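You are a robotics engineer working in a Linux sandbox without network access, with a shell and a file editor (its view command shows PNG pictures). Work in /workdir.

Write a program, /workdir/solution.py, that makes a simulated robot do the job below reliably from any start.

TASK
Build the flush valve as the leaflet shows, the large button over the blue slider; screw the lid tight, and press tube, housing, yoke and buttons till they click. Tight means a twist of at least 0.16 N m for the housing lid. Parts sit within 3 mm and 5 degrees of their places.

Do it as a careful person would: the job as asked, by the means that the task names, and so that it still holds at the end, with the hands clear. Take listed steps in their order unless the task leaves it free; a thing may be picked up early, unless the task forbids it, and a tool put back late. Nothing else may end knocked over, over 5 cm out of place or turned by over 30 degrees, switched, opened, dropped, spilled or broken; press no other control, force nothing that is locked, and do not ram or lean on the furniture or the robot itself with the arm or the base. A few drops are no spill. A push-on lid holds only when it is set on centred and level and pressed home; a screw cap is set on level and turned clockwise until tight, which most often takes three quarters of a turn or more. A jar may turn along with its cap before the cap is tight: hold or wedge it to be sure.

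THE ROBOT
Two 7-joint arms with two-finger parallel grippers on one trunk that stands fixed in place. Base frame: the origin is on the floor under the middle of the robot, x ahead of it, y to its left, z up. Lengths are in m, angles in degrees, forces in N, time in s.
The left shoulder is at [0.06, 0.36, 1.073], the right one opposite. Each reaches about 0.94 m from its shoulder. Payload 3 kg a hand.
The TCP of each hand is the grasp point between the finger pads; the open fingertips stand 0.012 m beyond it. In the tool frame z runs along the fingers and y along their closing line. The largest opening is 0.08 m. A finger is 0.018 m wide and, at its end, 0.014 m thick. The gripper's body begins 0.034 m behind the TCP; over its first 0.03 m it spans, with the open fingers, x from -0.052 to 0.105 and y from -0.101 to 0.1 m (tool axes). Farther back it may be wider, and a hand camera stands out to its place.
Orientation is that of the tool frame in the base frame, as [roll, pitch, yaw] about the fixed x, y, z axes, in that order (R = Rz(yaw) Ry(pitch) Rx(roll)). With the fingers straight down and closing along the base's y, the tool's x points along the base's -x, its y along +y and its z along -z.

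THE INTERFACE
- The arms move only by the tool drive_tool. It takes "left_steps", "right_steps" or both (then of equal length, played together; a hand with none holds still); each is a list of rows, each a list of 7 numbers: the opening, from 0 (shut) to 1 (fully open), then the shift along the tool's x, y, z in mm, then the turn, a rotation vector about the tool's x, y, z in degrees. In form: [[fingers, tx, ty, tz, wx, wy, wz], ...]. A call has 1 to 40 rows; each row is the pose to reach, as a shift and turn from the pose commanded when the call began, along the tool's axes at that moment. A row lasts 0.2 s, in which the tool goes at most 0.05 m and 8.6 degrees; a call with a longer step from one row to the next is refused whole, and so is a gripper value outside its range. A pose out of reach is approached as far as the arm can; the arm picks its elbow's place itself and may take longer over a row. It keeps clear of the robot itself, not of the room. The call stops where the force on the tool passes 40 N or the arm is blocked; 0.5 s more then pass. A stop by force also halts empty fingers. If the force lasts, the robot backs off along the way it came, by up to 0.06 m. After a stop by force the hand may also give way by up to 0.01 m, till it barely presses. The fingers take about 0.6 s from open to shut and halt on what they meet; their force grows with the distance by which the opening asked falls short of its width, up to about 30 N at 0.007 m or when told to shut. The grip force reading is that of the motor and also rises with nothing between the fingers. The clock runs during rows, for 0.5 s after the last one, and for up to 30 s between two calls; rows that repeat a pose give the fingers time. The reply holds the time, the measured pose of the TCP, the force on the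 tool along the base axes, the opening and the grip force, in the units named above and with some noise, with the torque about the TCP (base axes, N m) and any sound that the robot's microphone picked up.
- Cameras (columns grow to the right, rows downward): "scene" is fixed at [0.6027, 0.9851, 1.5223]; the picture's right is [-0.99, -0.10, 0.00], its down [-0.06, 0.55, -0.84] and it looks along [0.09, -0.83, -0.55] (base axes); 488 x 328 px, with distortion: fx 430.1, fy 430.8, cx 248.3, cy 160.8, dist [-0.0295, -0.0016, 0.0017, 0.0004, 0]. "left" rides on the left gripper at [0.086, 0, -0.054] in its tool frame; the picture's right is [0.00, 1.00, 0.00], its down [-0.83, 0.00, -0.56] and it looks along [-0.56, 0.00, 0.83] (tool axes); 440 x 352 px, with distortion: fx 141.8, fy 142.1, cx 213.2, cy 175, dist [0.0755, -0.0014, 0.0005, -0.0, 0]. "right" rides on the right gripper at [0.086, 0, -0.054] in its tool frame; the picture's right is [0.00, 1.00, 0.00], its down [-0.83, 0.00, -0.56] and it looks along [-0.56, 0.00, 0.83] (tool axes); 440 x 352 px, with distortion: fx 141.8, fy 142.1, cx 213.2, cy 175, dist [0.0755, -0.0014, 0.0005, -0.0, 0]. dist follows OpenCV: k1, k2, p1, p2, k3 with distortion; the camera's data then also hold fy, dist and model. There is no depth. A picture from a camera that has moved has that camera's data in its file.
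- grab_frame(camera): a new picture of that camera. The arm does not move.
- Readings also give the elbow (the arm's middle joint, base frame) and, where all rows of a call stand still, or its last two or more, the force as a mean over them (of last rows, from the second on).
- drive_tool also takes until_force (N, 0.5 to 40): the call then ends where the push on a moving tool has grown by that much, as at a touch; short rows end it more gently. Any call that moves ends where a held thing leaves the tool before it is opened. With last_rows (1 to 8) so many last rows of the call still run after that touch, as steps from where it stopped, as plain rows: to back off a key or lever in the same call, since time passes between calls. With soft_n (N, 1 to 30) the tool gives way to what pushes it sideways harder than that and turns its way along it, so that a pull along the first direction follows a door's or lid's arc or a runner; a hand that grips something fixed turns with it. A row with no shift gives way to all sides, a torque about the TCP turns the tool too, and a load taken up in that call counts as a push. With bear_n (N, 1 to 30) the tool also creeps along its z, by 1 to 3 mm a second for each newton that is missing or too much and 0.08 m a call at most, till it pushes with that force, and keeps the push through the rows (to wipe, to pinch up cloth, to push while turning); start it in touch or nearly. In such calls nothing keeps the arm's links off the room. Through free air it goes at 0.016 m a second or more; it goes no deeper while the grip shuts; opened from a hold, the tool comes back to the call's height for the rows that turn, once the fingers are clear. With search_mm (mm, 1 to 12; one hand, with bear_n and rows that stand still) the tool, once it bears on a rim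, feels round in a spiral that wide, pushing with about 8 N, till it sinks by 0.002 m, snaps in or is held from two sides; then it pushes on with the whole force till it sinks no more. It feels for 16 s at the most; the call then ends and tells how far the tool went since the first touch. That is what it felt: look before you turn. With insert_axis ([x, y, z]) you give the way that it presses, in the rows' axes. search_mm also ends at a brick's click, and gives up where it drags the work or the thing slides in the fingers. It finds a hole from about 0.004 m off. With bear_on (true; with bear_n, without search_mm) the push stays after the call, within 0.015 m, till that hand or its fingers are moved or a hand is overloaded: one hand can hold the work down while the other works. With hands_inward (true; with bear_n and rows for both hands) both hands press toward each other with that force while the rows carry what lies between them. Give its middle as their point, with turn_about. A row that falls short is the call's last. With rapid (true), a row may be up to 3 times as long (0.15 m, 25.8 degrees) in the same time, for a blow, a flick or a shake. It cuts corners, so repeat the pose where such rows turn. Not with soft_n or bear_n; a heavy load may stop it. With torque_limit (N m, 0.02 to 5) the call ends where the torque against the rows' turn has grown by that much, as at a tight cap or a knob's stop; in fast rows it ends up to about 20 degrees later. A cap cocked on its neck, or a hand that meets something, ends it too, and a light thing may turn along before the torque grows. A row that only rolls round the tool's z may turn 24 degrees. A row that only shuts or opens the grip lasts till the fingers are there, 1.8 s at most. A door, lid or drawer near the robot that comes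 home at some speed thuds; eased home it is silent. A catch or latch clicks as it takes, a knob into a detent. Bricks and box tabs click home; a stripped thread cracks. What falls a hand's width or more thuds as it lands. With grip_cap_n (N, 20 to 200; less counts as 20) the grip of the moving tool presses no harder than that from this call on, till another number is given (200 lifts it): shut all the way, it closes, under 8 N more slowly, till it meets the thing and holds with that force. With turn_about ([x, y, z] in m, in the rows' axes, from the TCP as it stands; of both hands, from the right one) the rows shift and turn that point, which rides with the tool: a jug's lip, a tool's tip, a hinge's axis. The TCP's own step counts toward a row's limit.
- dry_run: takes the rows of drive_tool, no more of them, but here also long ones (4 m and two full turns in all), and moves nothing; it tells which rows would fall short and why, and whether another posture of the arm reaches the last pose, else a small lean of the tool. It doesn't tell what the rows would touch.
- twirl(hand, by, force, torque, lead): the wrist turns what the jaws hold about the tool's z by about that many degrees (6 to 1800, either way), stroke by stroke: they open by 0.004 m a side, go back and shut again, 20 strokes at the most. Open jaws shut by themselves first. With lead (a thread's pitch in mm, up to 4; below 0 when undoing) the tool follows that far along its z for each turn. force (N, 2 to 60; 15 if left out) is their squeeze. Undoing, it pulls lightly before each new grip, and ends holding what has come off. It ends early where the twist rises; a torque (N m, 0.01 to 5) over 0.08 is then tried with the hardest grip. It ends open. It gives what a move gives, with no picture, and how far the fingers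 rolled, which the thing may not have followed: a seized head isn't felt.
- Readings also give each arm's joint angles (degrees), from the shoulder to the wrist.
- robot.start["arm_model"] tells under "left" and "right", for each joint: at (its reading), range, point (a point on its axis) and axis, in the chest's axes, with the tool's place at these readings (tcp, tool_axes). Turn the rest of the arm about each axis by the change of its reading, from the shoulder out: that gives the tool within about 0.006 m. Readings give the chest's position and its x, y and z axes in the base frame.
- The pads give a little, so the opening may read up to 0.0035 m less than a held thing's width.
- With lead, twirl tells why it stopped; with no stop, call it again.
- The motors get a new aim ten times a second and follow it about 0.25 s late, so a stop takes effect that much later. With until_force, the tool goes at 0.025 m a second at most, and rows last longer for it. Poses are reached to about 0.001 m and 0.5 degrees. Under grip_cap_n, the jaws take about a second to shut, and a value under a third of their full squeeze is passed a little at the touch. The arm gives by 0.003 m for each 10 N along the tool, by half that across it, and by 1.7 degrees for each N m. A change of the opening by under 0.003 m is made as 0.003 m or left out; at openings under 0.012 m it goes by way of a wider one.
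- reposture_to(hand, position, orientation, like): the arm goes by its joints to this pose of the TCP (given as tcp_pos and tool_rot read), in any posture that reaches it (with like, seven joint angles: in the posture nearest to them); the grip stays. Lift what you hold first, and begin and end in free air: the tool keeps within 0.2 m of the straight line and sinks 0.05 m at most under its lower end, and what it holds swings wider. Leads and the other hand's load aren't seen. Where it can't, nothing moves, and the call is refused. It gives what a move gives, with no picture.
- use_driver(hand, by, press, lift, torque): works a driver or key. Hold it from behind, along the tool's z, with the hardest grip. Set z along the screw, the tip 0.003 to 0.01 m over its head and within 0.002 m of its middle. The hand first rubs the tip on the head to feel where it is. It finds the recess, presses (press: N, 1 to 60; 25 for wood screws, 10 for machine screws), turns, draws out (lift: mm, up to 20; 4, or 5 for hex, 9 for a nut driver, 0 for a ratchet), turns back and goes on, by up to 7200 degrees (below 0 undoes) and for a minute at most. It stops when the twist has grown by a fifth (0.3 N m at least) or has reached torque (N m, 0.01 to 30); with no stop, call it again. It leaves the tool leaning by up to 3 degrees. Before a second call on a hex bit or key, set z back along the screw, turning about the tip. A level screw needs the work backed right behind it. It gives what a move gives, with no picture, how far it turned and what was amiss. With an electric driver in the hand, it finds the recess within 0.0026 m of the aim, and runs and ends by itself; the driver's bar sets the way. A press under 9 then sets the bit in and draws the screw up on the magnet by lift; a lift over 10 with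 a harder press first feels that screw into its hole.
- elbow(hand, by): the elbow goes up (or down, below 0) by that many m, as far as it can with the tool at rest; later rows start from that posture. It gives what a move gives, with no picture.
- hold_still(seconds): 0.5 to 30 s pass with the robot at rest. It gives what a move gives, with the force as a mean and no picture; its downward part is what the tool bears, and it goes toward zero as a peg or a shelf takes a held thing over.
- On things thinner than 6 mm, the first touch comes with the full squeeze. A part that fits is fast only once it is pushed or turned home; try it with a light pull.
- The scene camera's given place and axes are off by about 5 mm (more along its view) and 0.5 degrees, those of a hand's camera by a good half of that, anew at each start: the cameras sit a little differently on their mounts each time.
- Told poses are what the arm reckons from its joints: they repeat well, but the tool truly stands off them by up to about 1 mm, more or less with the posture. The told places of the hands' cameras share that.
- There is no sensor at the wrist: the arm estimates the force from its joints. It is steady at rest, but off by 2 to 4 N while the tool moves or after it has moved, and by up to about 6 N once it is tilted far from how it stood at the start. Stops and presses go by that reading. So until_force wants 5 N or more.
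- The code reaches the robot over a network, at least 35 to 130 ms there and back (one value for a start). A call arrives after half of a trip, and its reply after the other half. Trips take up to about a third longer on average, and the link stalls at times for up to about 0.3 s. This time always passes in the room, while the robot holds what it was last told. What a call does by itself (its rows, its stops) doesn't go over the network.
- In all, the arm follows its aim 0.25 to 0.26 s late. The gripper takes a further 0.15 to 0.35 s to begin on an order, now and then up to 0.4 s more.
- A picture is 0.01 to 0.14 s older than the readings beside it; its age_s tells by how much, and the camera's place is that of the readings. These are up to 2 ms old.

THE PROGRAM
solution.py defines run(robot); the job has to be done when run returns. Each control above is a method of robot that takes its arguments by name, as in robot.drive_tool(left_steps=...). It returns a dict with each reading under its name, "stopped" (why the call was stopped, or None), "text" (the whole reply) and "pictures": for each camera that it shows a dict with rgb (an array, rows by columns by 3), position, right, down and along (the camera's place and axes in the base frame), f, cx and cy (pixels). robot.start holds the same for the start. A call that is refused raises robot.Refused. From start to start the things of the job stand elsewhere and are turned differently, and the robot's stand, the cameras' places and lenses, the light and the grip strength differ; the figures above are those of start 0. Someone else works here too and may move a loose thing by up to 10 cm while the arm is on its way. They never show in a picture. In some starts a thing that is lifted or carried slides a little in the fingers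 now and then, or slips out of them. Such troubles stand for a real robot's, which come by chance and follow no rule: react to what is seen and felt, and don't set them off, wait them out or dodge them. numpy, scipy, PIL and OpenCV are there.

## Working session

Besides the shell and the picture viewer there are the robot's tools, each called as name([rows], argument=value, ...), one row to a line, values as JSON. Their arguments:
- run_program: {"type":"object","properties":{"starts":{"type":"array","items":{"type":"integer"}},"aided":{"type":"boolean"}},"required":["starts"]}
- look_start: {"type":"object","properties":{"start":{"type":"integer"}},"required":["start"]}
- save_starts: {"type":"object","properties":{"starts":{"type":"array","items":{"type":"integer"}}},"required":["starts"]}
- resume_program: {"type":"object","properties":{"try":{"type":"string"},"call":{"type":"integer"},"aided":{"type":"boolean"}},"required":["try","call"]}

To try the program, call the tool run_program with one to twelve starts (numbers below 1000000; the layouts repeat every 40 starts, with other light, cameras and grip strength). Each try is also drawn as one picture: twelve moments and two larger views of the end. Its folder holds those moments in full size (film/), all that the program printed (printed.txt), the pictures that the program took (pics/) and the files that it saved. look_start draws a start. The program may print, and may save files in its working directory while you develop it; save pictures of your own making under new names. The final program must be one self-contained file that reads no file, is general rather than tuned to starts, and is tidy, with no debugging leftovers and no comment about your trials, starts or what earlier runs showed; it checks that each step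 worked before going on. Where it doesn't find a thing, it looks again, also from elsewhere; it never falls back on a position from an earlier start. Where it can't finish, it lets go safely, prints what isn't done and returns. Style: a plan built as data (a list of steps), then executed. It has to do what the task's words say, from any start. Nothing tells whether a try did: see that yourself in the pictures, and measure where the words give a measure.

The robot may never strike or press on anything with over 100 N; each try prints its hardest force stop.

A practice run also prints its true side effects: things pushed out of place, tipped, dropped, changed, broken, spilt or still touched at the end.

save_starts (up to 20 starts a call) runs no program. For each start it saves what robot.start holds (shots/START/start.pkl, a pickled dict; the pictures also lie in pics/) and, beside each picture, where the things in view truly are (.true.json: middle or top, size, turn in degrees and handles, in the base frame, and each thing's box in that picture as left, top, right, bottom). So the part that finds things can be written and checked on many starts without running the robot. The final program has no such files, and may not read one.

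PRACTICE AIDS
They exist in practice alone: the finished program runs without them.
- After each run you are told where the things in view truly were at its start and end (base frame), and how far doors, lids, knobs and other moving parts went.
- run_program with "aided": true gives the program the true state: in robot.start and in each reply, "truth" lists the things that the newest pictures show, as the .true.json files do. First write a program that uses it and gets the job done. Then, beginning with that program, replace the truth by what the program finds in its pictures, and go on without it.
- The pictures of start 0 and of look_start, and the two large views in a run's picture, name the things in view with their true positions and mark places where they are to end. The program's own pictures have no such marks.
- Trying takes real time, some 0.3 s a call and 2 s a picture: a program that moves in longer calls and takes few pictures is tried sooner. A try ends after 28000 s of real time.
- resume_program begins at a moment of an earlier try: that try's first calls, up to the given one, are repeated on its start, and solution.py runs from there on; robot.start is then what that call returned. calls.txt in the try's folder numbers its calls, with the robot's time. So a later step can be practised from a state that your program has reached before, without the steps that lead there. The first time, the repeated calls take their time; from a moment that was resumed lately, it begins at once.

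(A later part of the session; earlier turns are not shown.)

```bash
cd /workdir; cat src/h_job.py
```

```text
# ---------------------------------------------------------------- the job

STAND = {"stand": np.eye(4), "tube": shift(-58 * MM, 0, 16 * MM),
         "post #1": shift(4 * MM, 0, 8 * MM), "post #2": shift(58 * MM, 0, 8 * MM)}
# What stands on the table, large things first, with the turns to try; 0 is square to the robot.
LAYOUT = [({"leaflet foot": np.eye(4)}, range(-35, 36, 5)), (STAND, range(-180, 180, 6))] + [
    ({name: np.eye(4)}, turns) for name, turns in (
        ("seat", range(-45, 45, 10)), ("housing", range(-90, 90, 10)), ("yoke", range(-90, 90, 8)),
        ("lid", [0]), ("float", [0]), ("seal", [0]),
        ("blue slider", range(-90, 90, 15)), ("green slider", range(-90, 90, 15)),
        ("large button", range(-90, 90, 15)), ("small button", range(-90, 90, 15)))]
LOOKOUTS = {"left": [(0.70, 0.15)], "right": [(0.70, -0.10), (0.72, -0.33)]}
FEELERS = [np.zeros(3)] + [apply(spin(Z, turn), 1.3 * MM * X) for turn in (0, 180, 60, 240, 120, 300)]
SEEN = 0.35
PITCH = 3 * MM
PUSH = 23


def on_table(body, turn=0):
    """A gauge for a body that rests on the table, from a guess that is turned by so much."""
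    points = body.points()
    pivot = frame((points.min(0) + points.max(0)) / 2) if tilt_of(body.pose) > 30 else frame(body.pose[:3, 3])
    if turn:
        body = Body(body.parts, pivot @ spin(Z, turn) @ inverse(pivot) @ body.pose)
    turnless = all(map(is_round, body.parts)) and abs(body.pose[2, 2]) > 0.9
    return Gauge(body, (10, 10, 0, 0, 0, 0 if turnless else 10), pivot)


def top_of(*bodies):
    return max(body.points()[:, 2].max() for body in bodies)


class Job:
    def __init__(self, robot):
        self.left, self.right, self.bench = Hand(robot, "left"), Hand(robot, "right"), Bench()
        self.hands, self.clicked = (self.left, self.right), set()

    # ---- getting about

    def travel(self, hand, goal):
        """Rise, go across clear of everything, and come down to goal."""
        room, start = Room(self.bench.bodies), hand.pose
        for z in np.arange(max(start[2, 3], goal[2, 3]), 1.2, 0.01):
            up, over = at_height(start, z), at_height(goal, z)
            if z > 1.05 or not any(room.tightness(hand.sweeps(pose)) for pose in [up, *hand.route(up, over, 0.02)]):
                break
        hand.go(up, over, goal)

    def park(self, hand):
        goal = shift(0.63, 0.6 * hand.sign, 1.0) @ pointing_down(0)
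        if distance(hand.pose, goal) > 0.01:
            self.travel(hand, goal)

    def use(self, hand):
        self.park(self.left if hand is self.right else self.right)
        hand.raise_elbow()
        return hand

    def circle(self, hand, x, y, z, count=3):
        """Pictures from all round, with the tool upright at this place or as near as it gets."""
        room, tool = Room(self.bench.bodies), shift(x, y, z) @ pointing_down(0)
        while tool[2, 3] < 1.05 and any(room.tightness(hand.sweeps(tool @ spin(Z, turn))) for turn in range(0, 360, 15)):
            tool = shift(z=0.01) @ tool
        while hand.spare_reach(tool) < 0:
            tool = frame(-0.01 * unit(hand.stretch(tool) * (1, 1, 0))) @ tool
        turn = np.copysign(360 / count, hand.swing(hand.pose))
        self.travel(self.use(hand), tool @ spin(Z, hand.swing(tool) - turn * (count - 1) / 2))
        views = [hand.look()]
        for _ in range(count - 1):
            hand.roll(turn)
            views.append(hand.look())
        return views

    # ---- looking

    def sweep(self):
        views = [view for hand in self.hands for x, y in LOOKOUTS[hand.side] for view in self.circle(hand, x, y, 0.95, 4)]
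        for view in views:
            view.camera.tables.append(view.table_colour())
        return views

    def refresh(self, name, views, turns=(0,), **options):
        """Measure anew where the body stands that this part belongs to, trying these turns from how it stood."""
        body = self.bench.body_of(name)
        guesses = [on_table(Body(body.parts, body.pose), turn) for turn in turns]
        if len(guesses) > 1:
            guesses = [self.bench.best_fit(views, guesses, reaches=(5, 3, 2, 1.5))]
        gauge = self.bench.best_fit(views, guesses, **options)
        if gauge.score < SEEN:
            raise Lost(name)
        body.pose = gauge.body.pose

    def inspect(self, turns=range(-40, 41, 10)):
        """Measure the valve from close by and all round."""
        valve = self.bench.valve
        views = self.circle(self.right, *valve.pose[:2, 3], top_of(valve) + 0.03)
        self.refresh("seat", views, turns, calibrate=True)

    def guesses(self, body, maps):
        """Where the maps show a body, for each way in which it can rest; for a part also its way onto the valve."""
        name, room = next(iter(body.parts)), Room(self.bench.without(*body.parts))
        if kind_of(name) in HANDLING:
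            rests, turns = resting_poses(name), range(0, 360, 12)
        else:
            rests, turns = [standing(0, 0, yaw_of(body.pose))], range(-42, 43, 6)
        for rest in rests:
            poses = [rest] if is_round(name) and abs(rest[2, 2]) > 0.9 else [spin(Z, turn) @ rest for turn in turns]
            score, found = maps.find(body.parts, poses, room)
            if score > 0.15:
                yield on_table(found)
        for step in FITTINGS:
            if step.part == name and step.on in self.bench.valve.parts:
                for height in np.arange(0, step.mouth + 4, 4) * MM:
                    pose = shift(z=height) @ self.bench.place_for(step, body.pose)
                    yield Gauge(single(name, pose), (2, 2, 2, 3, 3, 0 if is_round(name) else 3))

    def relocate(self, name):
        """Look for a part round its last place, then all over the table."""
        for hand in self.hands:
            if hand.load and name in hand.load.parts:
                self.release(hand) if hand.empty else self.put_away(hand)
        body = self.bench.body_of(name)
        near = body.pose[:2, 3]
        far = self.right.spare_reach(frame(body.pose[:3, 3]) @ pointing_down(0)) < -0.05 and near[1] > 0
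        hand = self.left if far else self.right
        height = 0.96 + (hand.load.points()[:, 2].max() if hand.load else 0)
        for wide in (False, True):
            views = self.sweep() if wide else self.circle(hand, *near, height, 4)
            maps = Survey(views) if wide else Survey(views, near - 0.2, near + 0.2)
            gauge = self.bench.best_fit(views, list(self.guesses(body, maps)))
            if gauge and gauge.score > SEEN + 0.1:
                body.pose = gauge.body.pose
                return self.inspect() if body is self.bench.valve else None
        raise Lost(name, "was not found")

    def check_load(self, hand, view, slides=(0,)):
        """Measure how the part sits in the fingers, were it to have slid down by so many mm."""
        name, = hand.load.parts
        guesses = [Gauge(single(name, shift(z=-slide * MM) @ hand.carried().pose), (0.7, 0.2, 1, 0.2, 1, 0), hand.pose)
                   for slide in slides]
        self.bench.best_fit([view], guesses, reaches=(3, 2, 1.5, 1.5))
        gauge = max(zip(slides, guesses), key=lambda each: each[1].score - 0.006 * each[0])[1]
        if gauge.score < 0.3:
            raise Lost(name, "does not sit in the fingers as it did")
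        if not handling_of(name).squeeze or gauge is not guesses[0]:
            hand.load.pose = inverse(hand.pose) @ gauge.body.pose

    # ---- handling

    def take(self, name, move):
        hand, planned = self.use(move.hand), self.bench.pose_of(name)
        width, squeeze = width_in(name, move.hold), handling_of(name).squeeze * MM
        hand.opening = min(width + 2 * PLAY, hand.WIDEST)
        tool = planned @ inverse(move.hold)
        alone = len(self.bench.body_of(name).parts) == 1
        for clearance in (0.08, 0.025):
            self.travel(hand, at_height(tool, top_of(single(name, planned)) + clearance))
            self.refresh(name, [hand.look()], range(0, handling_of(name).alike, 90) if alone else [0])
            change = inverse(planned) @ self.bench.pose_of(name)
            if np.linalg.norm(change[:3, 3]) > 8 * MM or np.linalg.norm(turn_of(change)) > 12:
                raise Mishap(f"the {name} has moved")
            tool = self.bench.pose_of(name) @ inverse(move.hold)
        hand.go(at_height(tool, hand.pose[2, 3]))
        hand.lower(tool[2, 3], 8, pace=4 * MM)
        if hand.pose[2, 3] > tool[2, 3] + 2.5 * MM:
            hand.rise(0.04)
            raise Lost(name, "could not be reached")
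        hand.grip(squeeze)
        if not squeeze and abs(hand.width - width) > 3.5 * MM:
            hand.grip(width + 2 * PLAY)
            hand.rise(0.04)
            raise Lost(name, "was not gripped as meant")
        off = inverse(hand.pose) @ tool
        hand.load = self.bench.detach(name)
        hand.load.pose = shift(off[0, 3], 0, off[2, 3]) @ spin(Y, turn_of(off)[1]) @ move.hold
        self.check_load(hand, hand.look())
        hand.rise(0.03, pace=0.01)

    def release(self, hand):
        part, (name,) = hand.carried(), hand.load.parts
        opening = width_in(name, hand.load.pose) + PLAY
        hand.load = None
        self.bench.bodies.append(part)
        hand.grip(opening)
        hand.rise(max(top_of(part) + 0.025 - hand.pose[2, 3], 0.02), pace=0.01)
        return part

    def set_down(self, hand, target):
        self.travel(hand, shift(z=0.025) @ target @ inverse(hand.load.pose))
        hand.lower(max(hand.pose[2, 3] + TABLE - hand.carried().points()[:, 2].min() - 2 * MM, TABLE + 0.014), 6)
        part = self.release(hand)
        part.pose = standing(*part.pose[:2, 3], yaw_of(part.pose))

    def way_aside(self, name, also=()):
        """The cheapest move of a part to a spot where the right hand takes it easily."""
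        part = single(name, self.bench.pose_of(name))
        return cheapest(self.bench.move(hand, name, self.bench.free_spot(part, (hand, self.right), also))
                        for hand in (self.right, self.left))

    def fetch(self, step):
        """Get a part into the right hand, by way of a free spot if that is better."""
        for _ in range(3):
            upright = tilt_of(self.bench.pose_of(step.part)) < 20
            move = upright and self.bench.move(self.right, step.part, self.bench.targets(step))
            aside = None if move and move.cost < DETOUR else self.way_aside(step.part)
            best = cheapest([move, aside])
            if not best:
                break
            self.take(step.part, best)
            if best is move:
                return
            self.set_down(best.hand, best.target)
        raise Mishap(f"there is no way to take the {step.part}")

    def insert(self, step):
        """Put the part that the right hand holds in its place."""
        hand, bench = self.use(self.right), self.bench
        move = Planner(hand, step.part, Room(bench.bodies)).placing(hand.pose, hand.load.pose, bench.targets(step))
        if not move:
            self.put_away(hand)
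            raise Mishap(f"the {step.part} has to be taken anew")

        def goal(height):
            return shift(z=(height - step.drop) * MM) @ move.target @ inverse(hand.load.pose)

        self.travel(hand, goal(step.mouth + 12))
        view = hand.look()
        self.check_load(hand, view, slides=(0, 3, 6, 9))
        gauge = on_table(Body(bench.valve.parts, bench.valve.pose))
        fit([view], [gauge], hand.carried().scene())
        if gauge.score < SEEN or distance(gauge.body.pose, bench.valve.pose) > 2 * MM:
            raise Lost("seat")
        home, hover, hand.clicks = goal(step.drop)[2, 3], goal(step.mouth + 7), 0
        entered = home + min(step.mouth / 2, 7) * MM
        for offset in FEELERS:
            hand.aim(frame(offset) @ hover)
            hand.lower(home - (0 if step.drop else 3 * MM), 7)
            if hand.pose[2, 3] < entered:
                break
            hover = at_height(hover, hand.pose[2, 3] + 3 * MM)
            hand.rise(3 * MM)
        else:
            hand.aim(hover)
            hand.search(8, 4)
            hand.lower(home, 7)
        if hand.pose[2, 3] > entered:
            hand.go(at_height(hand.pose, goal(step.mouth + 12)[2, 3]), pace=0.01)
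            self.inspect()
            raise Mishap(f"the {step.part} did not go in")
        if step.press:
            hand.lower(home - 0.025, step.press, pace=MM)
        if hand.clicks:
            self.clicked.add(step.part)
        self.release(hand)

    def put_away(self, hand):
        name, = hand.load.parts
        spots = self.bench.free_spot(hand.carried(), (hand, self.right))
        move = Planner(hand, name, Room(self.bench.bodies)).placing(hand.pose, hand.load.pose, spots)
        self.set_down(hand, move.target if move else standing(*spots[0][1][:2, 3], yaw_of(hand.carried().pose)))

    def verify(self, step):
        """See that the part sits in its place, and count it to the valve."""
        bench, name = self.bench, step.part
        valve, part = bench.valve, bench.body_of(name)
        place = inverse(valve.pose) @ bench.place_for(step, part.pose)
        part.pose = valve.pose @ place
        views = self.circle(self.right, *valve.pose[:2, 3], top_of(valve, part) + 0.03)
        whole = on_table(Body({**valve.parts, name: place}, valve.pose))
        bench.measure(views, [whole], reaches=(5, 4, 3, 2))
        if whole.score < SEEN:
            raise Lost("seat")
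        valve.pose, part.pose = whole.body.pose, whole.body.place(name)
        gauge = Gauge(part, (2, 2, 2, 1, 1, 0 if is_round(name) else 3))
        bench.measure(views, [on_table(valve), gauge], calibrate=True, reaches=(3, 2, 1.5, 1.5))
        if name not in self.clicked and (gauge.score < SEEN or not bench.in_place(step)):
            raise Lost(name, "does not sit in its place")
        off = inverse(valve.pose @ place) @ part.pose
        bench.detach(name)
        valve.parts[name] = place @ standing(*off[:2, 3], yaw_of(off), 0)

    # ---- steps

    def survey(self):
        """Find everything on the table, and with that how the cameras sit on the hands."""
        views, bodies = self.sweep(), []
        maps = Survey(views)
        for parts, turns in LAYOUT:
            score, body = maps.find(dict(parts), [standing(0, 0, turn - 90) for turn in turns], Room(bodies))
            if score < 0.2:
                raise Mishap(f"the {next(iter(parts))} was not found")
            bodies.append(single("leaflet", body.pose) if "leaflet foot" in parts else body)
        self.bench.bodies = bodies
        self.bench.measure(views, [on_table(body) for body in bodies[1:]], calibrate=True)

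    def make_room(self, steps):
        """Set aside the parts that the growing valve would bar the way to."""
        future = copy.deepcopy(self.bench)
        for step in steps:
            move = future.move(self.right, step.part, future.targets(step))
            near = np.linalg.norm((future.pose_of(step.part) - future.valve.pose)[:2, 3]) < 0.17
            if near and "housing" in future.valve.parts and (not move or move.cost > DETOUR):
                aside = self.way_aside(step.part, [future.valve])
                if aside:
                    self.take(step.part, aside)
                    self.set_down(aside.hand, aside.target)
            future.attach(step.part, step.on, step.pose)

    def install(self, step):
        if not self.right.load and not self.bench.in_place(step):
            self.fetch(step)
        if self.right.load:
            self.insert(step)
        self.verify(step)

    def press(self, step):
        """Press a part down with the fingertips, if it has not clicked yet."""
        hand, part = self.right, single(step.part, self.bench.pose_of(step.part))
        if step.part in self.clicked:
            return
        hand.opening, hand.clicks = step.tips * MM, 0
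        tool = min((shift(*part.pose[:2, 3], top_of(part) + 0.03) @ pointing_down(yaw_of(part.pose) + turn)
                    for turn in (0, 180)), key=lambda pose: abs(hand.swing(pose)))
        self.travel(self.use(hand), tool)
        hand.lower(top_of(part) - 0.015, 33, pace=MM)
        hand.rise(0.03)
        self.inspect([0])
        if not hand.clicks:
            print(f"No click was heard from the {step.part}.")

    def stroke(self, by, **options):
        """Take the lid anew and turn it clockwise under a push.

        Tells if the twist stopped that, and how far the valve turned along while the fingers stayed on the lid."""
        hand, valve = self.right, self.bench.valve
        width = 2 * SHAPES["lid"][0].outer[0]
        tool = frame(apply(valve.place("lid"), Z * 20 * MM)) @ pointing_down(0)
        tool = tool @ spin(Z, hand.swing(tool) - by / 2)
        hand.opening = width + 2 * PLAY
        self.travel(self.use(hand), shift(z=0.03) @ tool)
        hand.lower(tool[2, 3], 8, pace=4 * MM)
        hand.grip(0)
        if abs(hand.width - width) > 4 * MM or hand.pose[2, 3] > tool[2, 3] + 3 * MM:
            hand.grip(width + 2 * PLAY)
            hand.rise(0.04)
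            raise Lost("seat")
        hand.send([np.zeros(6)] * 3, bear_n=PUSH, bear_on=True)
        hand.roll(by, bear_n=PUSH, **options)
        stopped, sunk = bool(hand.stopped), (by / 2 - hand.swing(hand.pose)) / 360 * PITCH
        held = hand.pose[2, 3] > tool[2, 3] - sunk - 6 * MM
        hand.grip(width + 2 * PLAY)
        hand.rise(0.03)
        lowest = valve.parts["housing"] @ shift(z=SHAPES["housing"][0].z[1])
        valve.parts["lid"] = at_height(lowest, max(lowest[2, 3], valve.parts["lid"][2, 3] - sunk))
        before = yaw_of(valve.pose)
        self.inspect(range(0, -min(by + 10, 160), -14))
        return stopped, held * wrap(before - yaw_of(valve.pose))

    def tighten(self):
        """Pressed down with PUSH the valve holds on the table up to about 0.24 N m: once it turns along, the lid is tight."""
        for _ in range(9):
            snug, spun = self.stroke(250, pace=8, torque_limit=0.18)
            if (snug or spun > 20) and self.stroke(50, pace=4)[1] > 28:
                return
        raise Mishap("the lid did not get tight")

    def attempt(self, action, *details):
        """Carry out a step; after a mishap look for what is missing and begin the step again."""
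        lost = []
        for _ in range(8):
            try:
                while lost:
                    self.relocate(lost[-1])
                    lost.pop()
                getattr(self, action)(*details)
                return True
            except Mishap as mishap:
                print(f"{action}: {mishap}")
                if isinstance(mishap, Lost) and mishap.part not in lost:
                    lost.append(mishap.part)
        return False

    def finish(self):
        for hand in self.hands:
            if hand.load:
                self.release(hand) if hand.empty else self.put_away(hand)
            self.park(hand)


FITTINGS = [
    Fitting("seal", "seat", (0, 34), mouth=9),
    Fitting("tube", "seal", (0, 4), mouth=11, press=26),
    Fitting("float", "tube", (0, 18), mouth=78, drop=18),
    Fitting("housing", "seat", (0, 34), mouth=100, press=30, tips=36),
    Fitting("lid", "housing", (0, 87), mouth=13),
    Fitting("post #1", "housing", (-40.8, 30), mouth=14.5),
    Fitting("post #2", "housing", (40.8, 30), mouth=14.5),
    Fitting("blue slider", "housing", (-40.8, 44.5), mouth=65.5, drop=11),
    Fitting("green slider", "housing", (40.8, 44.5), mouth=65.5, drop=11),
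    Fitting("yoke", "housing", (0, 102.5), mouth=7.5, press=25, tips=22),
    Fitting("large button", "yoke", (-12.3, 16.5), mouth=8.3, press=20),
    Fitting("small button", "yoke", (17.8, 16.5), mouth=8.3, press=20),
]
PLAN = [("survey",), ("make_room", FITTINGS), ("inspect",)]
for fitting in FITTINGS:
    PLAN += [("install", fitting)] + [("press", fitting)] * bool(fitting.press) + [("tighten",)] * (fitting.part == "lid")


def run(robot):
    job = Job(robot)
    for index, step in enumerate(PLAN):
        if not job.attempt(*step):
            print("Not done:", ", ".join(" ".join([action, *(each.part for each in details if isinstance(each, Fitting))])
                                         for action, *details in PLAN[index:]))
            break
    job.attempt("finish")
```

```bash
cd /workdir; cat dev.py; ls runs | tail -12; ls runs/022_start53; cat runs/022_start53/printed.txt; grep -n "!!" runs/022_start53/trace.txt | head -40
```

```text
import glob, json, pickle, os
from PIL import Image
for _f in sorted(glob.glob('/workdir/src/[a-z]_*.py')):
    exec(compile(open(_f).read(),_f,'exec'))
from tools import tile, L, virt, project
def truth_scene(trs):
    """truth lists -> {name: [poses]}"""
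    names={'valve seat':'seat','valve seal':'seal','ring float':'float','guide post':'post','level slider':'slider','lift tube':'tube','valve housing':'housing','housing lid':'lid','button yoke':'yoke','large push button':'large button','small push button':'small button','post stand':'stand','valve leaflet':'leaflet'}
    out={}
    for tr in trs:
        for t in tr or []:
            n=names[t['name']]; c=t['centre']; z=t['foot_top_z'][0]
            P=standing(c[0],c[1],t['yaw'],z); l=out.setdefault(n,[])
            for k,q in enumerate(l):
                if np.linalg.norm(q[:2,3]-P[:2,3])<0.015 or n not in('post','slider'): l[k]=P; break
            else: l.append(P)
    return out
def rpy(r): return Rotation.from_euler('xyz',r,degrees=True).as_matrix()
def load_survey(run):
    d=L(f'/workdir/runs/{run}/survey.pkl'); cams={'left':Camera(),'right':Camera()}
    views=[View(v['pic'],cams[v['hand']],frame(v['tcp'],rpy(v['rot'])),0.08) for v in d['views']]
    for v in views: v.camera.tables.append(v.table_colour())
    T=truth_scene(d['truth'])
    def blueness(P):
        c=[]
        for v in views:
            u=v.project(apply(P,np.array([[0,0.009,0.024],[0,-0.009,0.024]])))
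            if v.inside(u).all() and u[:,1].max()<215: q=v.sample(v.rgb,u[None])[0].mean(0); c.append(q[2]/q[1])
        return np.median(c)
    s=sorted(T.pop('slider'),key=blueness); T['green slider']=[s[0]]; T['blue slider']=[s[1]]
    return views,T
def load_pkl(f,cam,hand=None):
    d=L(f'/workdir/runs/{f}.pkl'); p=np.array(d['pic']['position'])
    if hand is None: hand=min(('left','right'),key=lambda h:np.linalg.norm(p-d['last'][h+'_tcp_pos']))
    l=d['last']; v=View(d['pic'],cam,frame(l[hand+'_tcp_pos'],rpy(l[hand+'_tool_rot'])),l[hand+'_grip_width']); v.truth=truth_scene([d.get('truth')]); v.which=hand
    return v
def overlay(view,bodies,c,half,n=480,gain=1.3,others=(),reach=1.5,raw=None):
    s=6; im=cv2.resize(np.clip(view.rgb*gain,0,255).astype(np.uint8),None,fx=s,fy=s,interpolation=cv2.INTER_CUBIC)
    scene=[i for b in bodies for i in b.scene()]+list(others)
    for b in bodies:
        for solids,pose in b.scene():
            e=visible_edges(view,solids,pose,scene+[view.hand])
            if e is None or not len(e[0]): continue
            off,clear=seek_edges(view,e[0],e[1],e[2],reach)
            for u,nn,o,cl,ch in zip(view.project(e[0]),e[1],off,clear,e[2]):
                col=(255,0,0) if cl<0.2 else (0,255,0) if ch.any() else (0,200,255)
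                q=lambda u:(int((u[0]+.5)*s*4-2),int((u[1]+.5)*s*4-2))
                if cl>=0.2: cv2.line(im,q(u),q(u+nn*o),(255,0,255),1,cv2.LINE_AA,2)
                cv2.circle(im,q(u),4,col,-1,cv2.LINE_AA,2)
    P=view.pose
    return virt(dict(rgb=im,position=P[:3,3],right=P[:3,0],down=P[:3,1],along=P[:3,2],dist=view.dist,f=view.focus[0]*s,fy=view.focus[1]*s,cx=(view.middle[0]+.5)*s-.5,cy=(view.middle[1]+.5)*s-.5),c,half,n)
def camerr(c): return np.round(np.r_[c.error[:3,3]*1000,turn_of(c.error)],2)
class Run:
    def __init__(s,name):
        s.dir=f'/workdir/runs/{name}'; s.rec=L(s.dir+'/rec.pkl'); s.fits=s.rec['fits']; s.calls=s.rec['calls']
    def view(s,call,side,cam,tool=None,width=None,load=()):
        files=sorted((f for f in glob.glob(s.dir+'/pics/*.png') if '/000_' not in f),key=lambda f:int(os.path.basename(f).split('_')[0]))
        f=files[[i+1 for i,c in enumerate(s.calls) if c[0]=='grab_frame'].index(call)]
        pic=json.load(open(f[:-3]+'json')); pic['rgb']=np.array(Image.open(f).convert('RGB'))
        assert np.linalg.norm(np.array(pic['position'])-apply(tool,np.array([.086,0,-.054])))<0.012,(f,call)
        v=View(pic,cam,tool,width,load); v.call=call; return v
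    def views(s,i):
        cams={}; out=[]
        for (call,tool,width),side,err,table,cert in s.fits[i]['views']:
            if side not in cams: c=cams[side]=Camera(); c.error,c.tables,c.certainty,c.side=err.copy(),[table],cert.copy(),side
            out.append(s.view(call,side,cams[side],tool,width))
        return out
    def bodies(s,i,after=False): return [Body(dict(p),(s.fits[i]['after'][k][0] if after else P).copy()) for k,(p,P,_,_) in enumerate(s.fits[i]['gauges'])]
    def others(s,i): return [(SHAPES[k],P) for k,P in s.fits[i]['others']]
    def truth(s,i,name): return s.fits[i]['truth'].get(name)
021_start49
021_start50
021_start51
021_start52
022_start53
022_start54
022_start55
022_start56
022_start57
022_start58
022_start59
022_start60
calls.txt
film
film.png
pics
printed.txt
rec.pkl
solution.py
trace.txt
install: the seat is not where it was
install: the seat is not where it was
install: the seat was not found
install: the seat was not found
install: the seat was not found
install: the seat was not found
install: the seat was not found
install: the seat was not found
install: the seat was not found
Not done: install housing, press housing, install lid, tighten, install post #1, install post #2, install blue slider, install green slider, install yoke, press yoke, install large button, press large button, install small button, press small button
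98:!!TRUTH #84 seat is 18 mm off, at [0.691, -0.051, 0.761] yaw -94.0 tilt 0
99:!!TRUTH #84 seal is 20 mm off, at [0.69, -0.049, 0.782] yaw -170.0 tilt 0
100:!!TRUTH #84 tube is 23 mm off, at [0.702, -0.068, 0.827] yaw -99.0 tilt 4
103:!!MISHAP the seat is not where it was
106:!!TRUTH #86 tube is 12 mm off, at [0.702, -0.066, 0.994] yaw -13.0 tilt 3
110:!!TRUTH #92 tube is 12 mm off, at [0.699, -0.065, 0.994] yaw 77.0 tilt 4
114:!!TRUTH #94 tube is 13 mm off, at [0.689, -0.05, 0.845] yaw 93.0 tilt 4
116:!!TRUTH #96 tube is 12 mm off, at [0.69, -0.053, 0.846] yaw -147.0 tilt 4
237:!!TRUTH #199 seat is 8 mm off, at [0.695, -0.047, 0.761] yaw -97.0 tilt 0
241:!!MISHAP the seat is not where it was
265:!!MISHAP the seat was not found
288:!!MISHAP the seat was not found
311:!!MISHAP the seat was not found
335:!!MISHAP the seat was not found
358:!!MISHAP the seat was not found
383:!!MISHAP the seat was not found
405:!!MISHAP the seat was not found
```

```bash
cd /workdir; for s in 56 57 58 59 60; do echo == $s; cat runs/022_start$s/printed.txt | cut -c1-200 | uniq -c | head; grep -n "!!" runs/022_start$s/trace.txt | head -12; done
```

```text
== 56
      8 install: the right arm fell behind on its way
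      1 Not done: install lid, tighten, install post #1, install post #2, install blue slider, install green slider, install yoke, press yoke, install large button, press large button, install small button, p
201:!!MISHAP the right arm fell behind on its way
204:!!MISHAP the right arm fell behind on its way
207:!!MISHAP the right arm fell behind on its way
210:!!MISHAP the right arm fell behind on its way
213:!!MISHAP the right arm fell behind on its way
216:!!MISHAP the right arm fell behind on its way
219:!!MISHAP the right arm fell behind on its way
222:!!MISHAP the right arm fell behind on its way
== 57
      1 install: the post #1 does not sit in the fingers as it did
      1 install: the post #1 was not found
      1 install: the post #1 has moved
      1 install: the post #1 does not sit in the fingers as it did
      4 install: there is no way to take the post #1
      1 Not done: install post #1, install post #2, install blue slider, install green slider, install yoke, press yoke, install large button, press large button, install small button, press small button
317:!!MISHAP the post #1 does not sit in the fingers as it did
351:!!MISHAP the post #1 was not found
364:!!MISHAP the post #1 has moved
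378:!!MISHAP the post #1 does not sit in the fingers as it did
== 58
      1 install: the lid is not where it was
      8 install: the post #1 does not sit in the fingers as it did
      1 Not done: install post #1, install post #2, install blue slider, install green slider, install yoke, press yoke, install large button, press large button, install small button, press small button
187:!!TRUTH #155 lid is 70 mm off, at [0.664, 0.27, 0.748] yaw -99.0 tilt 0
189:!!MISHAP the lid is not where it was
343:!!MISHAP the post #1 does not sit in the fingers as it did
371:!!MISHAP the post #1 does not sit in the fingers as it did
399:!!MISHAP the post #1 does not sit in the fingers as it did
427:!!MISHAP the post #1 does not sit in the fingers as it did
455:!!MISHAP the post #1 does not sit in the fingers as it did
483:!!MISHAP the post #1 does not sit in the fingers as it did
511:!!MISHAP the post #1 does not sit in the fingers as it did
539:!!MISHAP the post #1 does not sit in the fingers as it did
== 59
      1 install: the seal does not sit in the fingers as it did
      1 install: the seal is not where it was
53:!!MISHAP the seal does not sit in the fingers as it did
72:!!TRUTH #65 seal is 88 mm off, at [0.737, -0.25, 0.748] yaw -100.0 tilt 0
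74:!!MISHAP the seal is not where it was
== 60
      1 install: the post #2 has to be taken anew
351:!!MISHAP the post #2 has to be taken anew
```

```bash
cd /workdir; sed -n 72,125p runs/022_start53/trace.txt | cut -c1-230; echo ...; sed -n 205,266p runs/022_start53/trace.txt | cut -c1-230
```

```text
   #62 t115 r n3  p[0.6991, -0.0673, 0.8091] F[-1.2, -0.4, 0.8] Tz0.03 w0.0235 q44,1,4,31,-23  
   #63 t118 r n10 {'until_force': 7} p[0.6997, -0.0668, 0.7926] F[-0.7, 0.5, 4.9] Tz0.07 w0.0235 q46,1,4,30,-23  
   #64 t118 r n2 {'until_force': 7} p[0.6996, -0.067, 0.7921] F[-0.8, -1.1, 7.5] Tz-0.04 w0.0235 q46,1,4,30,-23  
   #65 t120 r n1  p[0.6996, -0.067, 0.7922] F[-1.2, -0.5, 1.2] Tz-0.09 w0.0364 q46,1,4,30,-23  
   #66 t121 r n5  p[0.6983, -0.0677, 0.8079] F[-1.5, -0.6, -0.4] Tz-0.02 w0.0367 q44,1,4,32,-22  
   #67 t122 r n3  p[0.6999, -0.0666, 0.8138] F[-0.7, 0.2, -0.7] Tz-0.06 w0.0367 q43,1,4,32,-22  
VERIFY seal cpu18
   #68 t127 r n20  p[0.699, -0.0664, 0.8195] F[-0.5, -0.4, 0.9] Tz-0.05 w0.0367 q47,-19,19,47,64  
   #70 t129 r n8  p[0.6991, -0.0665, 0.819] F[-1.3, -0.1, -0.8] Tz-0.01 w0.0367 q46,3,-2,46,-44  
   #72 t132 r n8  p[0.6989, -0.0668, 0.8188] F[-0.8, -0.4, 0.1] Tz0.07 w0.0367 q49,26,-26,48,-151  
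  fit26 v73x3 seat..seal at[0.6994, -0.0665, 0.774] -151.0 t0 moved[0.1, 0.1, 0.0][0.0, 0.0, 0.2] sc0.72 err[-1.6, -0.5, -0.5] yaw14 tilt0 
  fit27 v73x3 seat at[0.6991, -0.0665, 0.74] -91.4 t0 moved[-0.3, 0.0, 0.0][0.0, 0.0, -0.4] sc0.75 err[-0.9, -0.5, 0.2] yaw1 tilt0 
  fit27 v73x3 seal at[0.7001, -0.0666, 0.7738] -151.0 t0 moved[0.6, -0.1, -0.2][0.3, -0.0, -0.0] sc0.78 err[-0.9, -0.6, -0.7] yaw14 tilt0 
  cam [0.7, 0.6, 3.5] [-0.22, -0.19, 0.17]
TAKE tube right cost 0.0 lean 0 cpu19
   #74 t137 r n20  p[0.8432, -0.3228, 0.9317] F[-0.9, -0.5, 1.0] Tz0.07 w0.0367 q56,10,-9,72,-96  
  fit28 v75x1 stand..post #2 at[0.7799, -0.4196, 0.748] -123.6 t0 moved[0.4, -0.1, 0.0][0.0, 0.0, -0.3] sc0.64 err[-2.1, -0.6, -0.1] yaw-1 tilt0 
   #76 t139 r n8  p[0.8444, -0.3235, 0.8771] F[-0.7, -0.1, 1.1] Tz0.06 w0.0367 q60,10,-9,67,-95  
  fit29 v77x1 stand..post #2 at[0.78, -0.4194, 0.748] -123.4 t0 moved[-0.1, 0.2, 0.0][0.0, 0.0, 0.2] sc0.69 err[-2.0, -0.4, -0.1] yaw-0 tilt0 
   #78 t140 r n3  p[0.8439, -0.3223, 0.8773] F[-1.4, 0.5, -0.3] Tz-0.02 w0.0367 q59,10,-9,66,-95  
   #79 t143 r n11 {'until_force': 8} p[0.8439, -0.3228, 0.835] F[-0.9, -1.5, 1.2] Tz0.15 w0.0367 q63,10,-10,62,-95  
   #80 t144 r n1  p[0.844, -0.3228, 0.8353] F[-0.9, -1.4, 1.5] Tz0.16 w0.0231 q62,10,-10,62,-95  
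  fit30 v81x1 tube at[0.8437, -0.3225, 0.7555] -123.7 t0 moved[-0.6, 0.0, -0.5][-0.1, -0.1, 0.0] sc0.78 err[-0.4, -0.5, -0.5] yaw-1 tilt0 
   #82 t146 r n6  p[0.8442, -0.3224, 0.8652] F[-1.0, -1.1, -0.5] Tz-0.02 w0.0224 q60,10,-10,65,-95  
INSERT tube cpu19
   #83 t149 r n14  p[0.7001, -0.0664, 0.8813] F[0.1, 0.4, 3.3] Tz-0.01 w0.0224 q40,15,-12,51,-88  
!!TRUTH #84 seat is 18 mm off, at [0.691, -0.051, 0.761] yaw -94.0 tilt 0
!!TRUTH #84 seal is 20 mm off, at [0.69, -0.049, 0.782] yaw -170.0 tilt 0
!!TRUTH #84 tube is 23 mm off, at [0.702, -0.068, 0.827] yaw -99.0 tilt 4
  fit34 v84x1 tube at[0.7, -0.0669, 0.7917] -105.8 t0 moved[-0.1, -0.6, -0.7][0.0, -0.2, 0.0] sc0.31 err[-2.3, 1.3, 12.7] yaw-7 tilt4 best3 of[17, 19, 26, 31]
  fit35 v84x1 seat..seal at[0.699, -0.0672, 0.774] -146.3 t0 moved[-1.1, -0.7, 0.0][0.0, 0.0, 4.7] sc0.34 err[9.0, -18.2, -0.5] yaw24 tilt0 
!!MISHAP the seat is not where it was
RELOCATE seat cpu19
   #85 t155 r n22  p[0.7003, -0.0667, 1.0478] F[-1.1, 0.5, 0.4] Tz0.11 w0.0224 q33,31,-17,72,-171  
!!TRUTH #86 tube is 12 mm off, at [0.702, -0.066, 0.994] yaw -13.0 tilt 3
   #87 t157 r n7  p[0.6999, -0.066, 1.0481] F[0.0, -1.5, -0.2] Tz-0.06 w0.0224 q31,18,-9,71,-85  
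   #89 t159 r n7  p[0.7001, -0.0666, 1.0479] F[0.1, 0.0, -0.6] Tz-0.04 w0.0224 q30,5,-2,71,1  
   #91 t161 r n7  p[0.7001, -0.0667, 1.0478] F[-1.7, -0.1, 0.5] Tz-0.01 w0.0224 q30,-8,4,71,88  
!!TRUTH #92 tube is 12 mm off, at [0.699, -0.065, 0.994] yaw 77.0 tilt 4
  fit36 v92x4 seat..seal at[0.6904, -0.0512, 0.774] -127.5 t0 moved[0.3, -1.0, 0.0][0.0, 0.0, -0.5] sc0.74 err[0.4, -1.2, -0.5] yaw43 tilt0 
INSPECT  cpu20
   #93 t164 r n12  p[0.6897, -0.0514, 0.8993] F[-1.6, 0.2, -0.2] Tz-0.07 w0.0224 q38,-7,5,53,72  
!!TRUTH #94 tube is 13 mm off, at [0.689, -0.05, 0.845] yaw 93.0 tilt 4
   #95 t167 r n8  p[0.6897, -0.051, 0.8998] F[-1.1, 0.5, -0.2] Tz0.01 w0.0224 q38,15,-11,53,-38  
!!TRUTH #96 tube is 12 mm off, at [0.69, -0.053, 0.846] yaw -147.0 tilt 4
   #97 t169 r n8  p[0.6898, -0.0514, 0.8993] F[-1.0, 0.1, 0.2] Tz0.01 w0.0224 q44,35,-28,57,-149  
  fit45 v98x3 seat..seal at[0.6899, -0.0509, 0.774] -84.2 t0 moved[0.0, -0.3, 0.0][0.0, 0.0, 3.3] sc0.52 err[-0.1, -0.9, -0.5] yaw86 tilt0 best8 of[48, 50, 50, 49, 49, 50, 51, 51, 51]
  fit46 v98x3 seat..seal at[0.6899, -0.0509, 0.774] -81.7 t0 moved[0.0, -0.0, 0.0][0.0, 0.0, 2.5] sc0.52 err[-0.1, -0.9, -0.5] yaw88 tilt0 
  cam [0.7, 0.7, 3.5] [-0.22, -0.19, 0.17]
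INSERT tube cpu22
   #99 t172 r n1 {'hand': 'right', 'by': 0.15} p[0.6892, -0.0507, 0.8994] F[-0.4, 0.0, -0.4] Tz-0.01 w0.0224 q38,14,-11,53,-159  
   #100 t174 r n7  p[0.6904, -0.0511, 0.8916] F[-1.3, -0.6, 2.2] Tz0.06 w0.0224 q39,13,-11,53,-156  
  fit50 v101x1 tube at[0.6942, -0.0517, 0.7911] -36.5 t2 moved[3.6, 0.5, -1.9][1.2, -1.2, -0.0] sc0.70 err[0.7, -0.7, 1.1] yaw-8 tilt3 best3 of[36, 38, 39, 70]
  fit51 v101x1 seat..seal at[0.6896, -0.0508, 0.774] -83.5 t0 moved[-0.3, 0.1, 0.0][0.0, 0.0, -1.8] sc0.71 err[-0.4, -0.8, -0.5] yaw86 tilt0 
...
   #168 t289 r n3  p[0.6874, -0.0529, 0.859] F[-0.8, 0.5, -0.8] Tz-0.08 w0.0568 q45,20,2,54,-105  
   #169 t290 r n3  p[0.6898, -0.0527, 0.8586] F[-1.0, 2.2, -0.6] Tz-0.04 w0.0568 q45,20,2,54,-106  
   #170 t292 r n5  p[0.69, -0.0515, 0.859] F[-1.0, 0.4, 0.3] Tz0.15 w0.0568 q45,20,2,54,-106  
   #171 t293 r n5  p[0.6903, -0.0522, 0.8586] F[-1.8, -0.9, -0.6] Tz-0.05 w0.0568 q45,20,2,54,-106  
   #172 t295 r n5  p[0.6901, -0.0521, 0.8585] F[-0.6, -0.7, -0.7] Tz0.07 w0.0568 q45,20,2,54,-105  
   #173 t296 r n8 {'until_force': 7} p[0.6903, -0.052, 0.8557] F[-0.2, 0.5, -0.6] Tz0.09 w0.0568 q46,20,2,54,-105  S 5 touch was asked; the commanded pose now lies on the row'
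   #174 t298 r n7 {'until_force': 7} p[0.6902, -0.0522, 0.8557] F[-0.7, 0.4, -0.1] Tz-0.01 w0.0568 q46,20,2,54,-105  S 4 touch was asked; the commanded pose now lies on the row'
   #175 t299 r n3  p[0.6901, -0.0521, 0.8587] F[-1.0, 0.3, -1.0] Tz-0.12 w0.0568 q45,20,2,54,-105  
   #176 t300 r n3  p[0.6884, -0.054, 0.8591] F[-1.0, -0.2, -1.3] Tz-0.16 w0.0568 q45,20,2,54,-106  
   #177 t302 r n8 {'until_force': 7} p[0.6887, -0.054, 0.8556] F[-1.2, 0.1, 0.2] Tz0.09 w0.0568 q45,20,2,54,-106  S 4 touch was asked; the commanded pose now lies on the row'
   #178 t303 r n7 {'until_force': 7} p[0.6888, -0.0542, 0.8556] F[-1.0, 0.5, -0.1] Tz0.07 w0.0568 q45,20,2,54,-106  S 4 touch was asked; the commanded pose now lies on the row'
   #179 t304 r n3  p[0.6885, -0.054, 0.8585] F[-1.7, -0.1, -0.4] Tz-0.05 w0.0568 q45,20,2,54,-106  
   #180 t305 r n3  p[0.6884, -0.0517, 0.8583] F[-0.8, 0.1, -1.3] Tz-0.05 w0.0568 q45,20,2,54,-105  
   #181 t307 r n5  p[0.6887, -0.0524, 0.859] F[-0.9, 0.4, -0.9] Tz-0.17 w0.0568 q45,20,2,55,-105  
   #182 t308 r n5  p[0.6886, -0.0514, 0.8587] F[-1.3, 0.1, -0.6] Tz-0.03 w0.0568 q45,20,2,54,-105  
   #183 t310 r n5  p[0.6881, -0.0524, 0.8584] F[-1.2, 1.7, -1.0] Tz0.01 w0.0568 q45,20,1,54,-105  
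   #184 t311 r n8 {'until_force': 7} p[0.6885, -0.0524, 0.856] F[-0.2, 0.5, -0.1] Tz0.06 w0.0568 q45,20,1,54,-105  S 5 touch was asked; the commanded pose now lies on the row'
   #185 t313 r n7 {'until_force': 7} p[0.6886, -0.0525, 0.856] F[-0.4, -0.1, -0.7] Tz0.02 w0.0568 q45,20,1,54,-105  S 4 touch was asked; the commanded pose now lies on the row'
   #186 t314 r n3  p[0.6885, -0.0525, 0.8589] F[-0.8, -0.8, -1.6] Tz-0.13 w0.0568 q45,20,1,54,-105  
   #187 t315 r n3  p[0.69, -0.054, 0.8591] F[-0.2, 0.2, -0.3] Tz0.06 w0.0568 q45,20,2,54,-105  
   #188 t317 r n8 {'until_force': 7} p[0.6901, -0.0539, 0.8559] F[-0.6, 1.3, 0.0] Tz0.02 w0.0568 q46,20,1,54,-105  S 5 touch was asked; the commanded pose now lies on the row'
   #189 t318 r n7 {'until_force': 7} p[0.6902, -0.0538, 0.8559] F[-0.4, 1.1, -0.2] Tz-0.04 w0.0568 q46,20,1,54,-105  S 4 touch was asked; the commanded pose now lies on the row'
   #190 t319 r n3  p[0.6902, -0.0538, 0.8588] F[-1.1, 0.9, -0.9] Tz-0.07 w0.0568 q45,20,1,54,-105  
   #191 t320 r n3  p[0.6888, -0.0534, 0.8586] F[-0.3, 0.0, -2.0] Tz-0.03 w0.0568 q45,20,2,54,-105  
   #192 t322 r n5  p[0.6896, -0.0532, 0.8591] F[-1.6, 0.1, -0.9] Tz-0.01 w0.0568 q45,20,1,54,-105  
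   #193 t339 r n6 {'bear_n': 8, 'search_mm': 4} p[0.6902, -0.0527, 0.8521] F[0.0, -1.6, 7.9] Tz-0.03 w0.0564 q46,21,0,54,-106 ['the right tool went since the first touch: [-0.0003, 0.0007, -0.0035]'] 
   #194 t340 r n3 {'until_force': 7} p[0.6902, -0.0528, 0.8521] F[-0.1, -0.5, 1.1] Tz0.03 w0.0564 q46,21,0,54,-105  S 3 touch was asked; the commanded pose now lies on the row'
   #195 t344 r n31 {'until_force': 30} p[0.6901, -0.0523, 0.8523] F[0.5, -0.8, 1.9] Tz-0.05 w0.0564 q46,21,0,54,-105  S 17 touch was asked; the commanded pose now lies on the row
   #196 t346 r n1  p[0.6897, -0.052, 0.8512] F[-1.3, 0.4, 0.6] Tz-0.12 w0.0656 q46,21,0,54,-104  
   #197 t348 r n7  p[0.6896, -0.0527, 0.8945] F[-0.8, 0.1, 0.2] Tz0.06 w0.0656 q42,22,1,58,-104  
VERIFY housing cpu24
   #198 t352 r n17  p[0.6881, -0.0523, 0.9041] F[0.4, -0.3, -0.1] Tz-0.1 w0.0656 q40,27,-21,55,-153  
!!TRUTH #199 seat is 8 mm off, at [0.695, -0.047, 0.761] yaw -97.0 tilt 0
   #200 t354 r n8  p[0.6881, -0.0523, 0.9041] F[-1.9, -0.2, -0.5] Tz-0.01 w0.0656 q37,7,-5,53,-42  
   #202 t356 r n8  p[0.6881, -0.0525, 0.9042] F[-0.9, -0.3, 0.1] Tz0.0 w0.0656 q38,-15,11,53,68  
  fit76 v203x3 seat..housing at[0.6883, -0.0517, 0.774] -24.1 t0 moved[-0.2, 0.7, 0.0][0.0, 0.0, -0.2] sc0.31 err[-1.7, 0.3, -6.3] yaw-3 tilt3 
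!!MISHAP the seat is not where it was
RELOCATE seat cpu25
   #204 t359 r n10  p[0.6886, -0.0524, 0.9602] F[0.0, 1.1, 0.1] Tz0.03 w0.0656 q34,-18,11,60,84  
   #206 t361 r n7  p[0.6886, -0.0519, 0.96] F[0.0, 0.3, -0.1] Tz-0.07 w0.0656 q33,-4,2,59,-1  
   #208 t363 r n7  p[0.6884, -0.0519, 0.9598] F[-0.5, 0.0, 0.1] Tz-0.24 w0.0656 q33,12,-8,60,-86  
   #210 t365 r n7  p[0.6889, -0.0523, 0.9596] F[-1.0, -0.2, 0.0] Tz0.01 w0.0656 q36,26,-17,61,-170  
   #212 t370 r n20  p[0.6527, -0.3843, 1.0016] F[-1.1, 0.7, 0.6] Tz0.0 w0.0656 q12,5,-1,54,-82  
   #213 t374 r n15  p[0.6303, -0.6003, 1.0003] F[-1.2, -0.8, 0.1] Tz0.19 w0.0656 q16,-10,4,56,-25  
   #214 t378 l n19  p[0.7003, 0.1493, 0.9505] F[-0.8, 0.8, 0.4] Tz-0.21 w0.0799 q30,14,-8,56,95  
   #216 t380 l n7  p[0.7005, 0.1496, 0.9503] F[-2.0, -0.7, 0.5] Tz-0.04 w0.0799 q32,29,-18,57,11  
   #218 t382 l n7  p[0.7004, 0.1495, 0.9501] F[-0.1, 0.2, 0.9] Tz-0.19 w0.0799 q38,44,-30,60,-72  
   #220 t384 l n7  p[0.7002, 0.15, 0.9507] F[-0.6, -0.7, 0.7] Tz0.02 w0.0799 q46,59,-42,65,-156  
   #222 t389 l n20  p[0.6557, 0.4332, 0.9992] F[0.6, -1.1, 0.5] Tz-0.04 w0.0799 q18,44,-15,56,-71  
   #223 t392 l n14  p[0.63, 0.5998, 1.0011] F[-1.0, -0.6, 1.3] Tz-0.1 w0.0799 q18,29,-11,57,-16  
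   #224 t397 r n20  p[0.7003, -0.1001, 0.9468] F[-0.3, 0.8, 0.0] Tz-0.03 w0.0656 q32,-2,1,56,89  
   #225 t398 r n3  p[0.7002, -0.1002, 0.9505] F[-0.3, -0.9, -0.5] Tz0.11 w0.0656 q32,-2,1,57,89  
   #227 t400 r n7  p[0.7001, -0.1, 0.9502] F[0.1, 0.8, 0.1] Tz-0.03 w0.0656 q33,12,-8,58,5  
   #229 t402 r n7  p[0.7, -0.1, 0.9507] F[-0.4, 0.0, -0.1] Tz-0.04 w0.0656 q35,27,-17,59,-80  
   #231 t404 r n7  p[0.6999, -0.0998, 0.9503] F[-0.3, 0.2, 0.8] Tz0.04 w0.0656 q40,42,-29,62,-164  
   #233 t406 r n1 {'hand': 'right', 'by': 0.15} p[0.6997, -0.0996, 0.9505] F[-0.5, -0.6, -0.1] Tz0.12 w0.0656 q34,23,-14,58,-172  
   #234 t408 r n12  p[0.7202, -0.3303, 0.95] F[-0.2, -0.4, 0.2] Tz0.03 w0.0656 q28,17,-10,54,-174  
   #236 t410 r n7  p[0.7201, -0.3304, 0.9498] F[0.2, 0.0, 1.5] Tz0.11 w0.0656 q26,2,-1,53,-90  
   #238 t412 r n7  p[0.7202, -0.3302, 0.9497] F[-0.9, -1.8, 0.8] Tz-0.05 w0.0656 q27,-12,7,54,-4  
   #240 t414 r n7  p[0.7203, -0.3305, 0.9496] F[0.2, 0.3, -0.2] Tz-0.04 w0.0656 q29,-27,16,55,80  
!!MISHAP the seat was not found
RELOCATE seat cpu29
```

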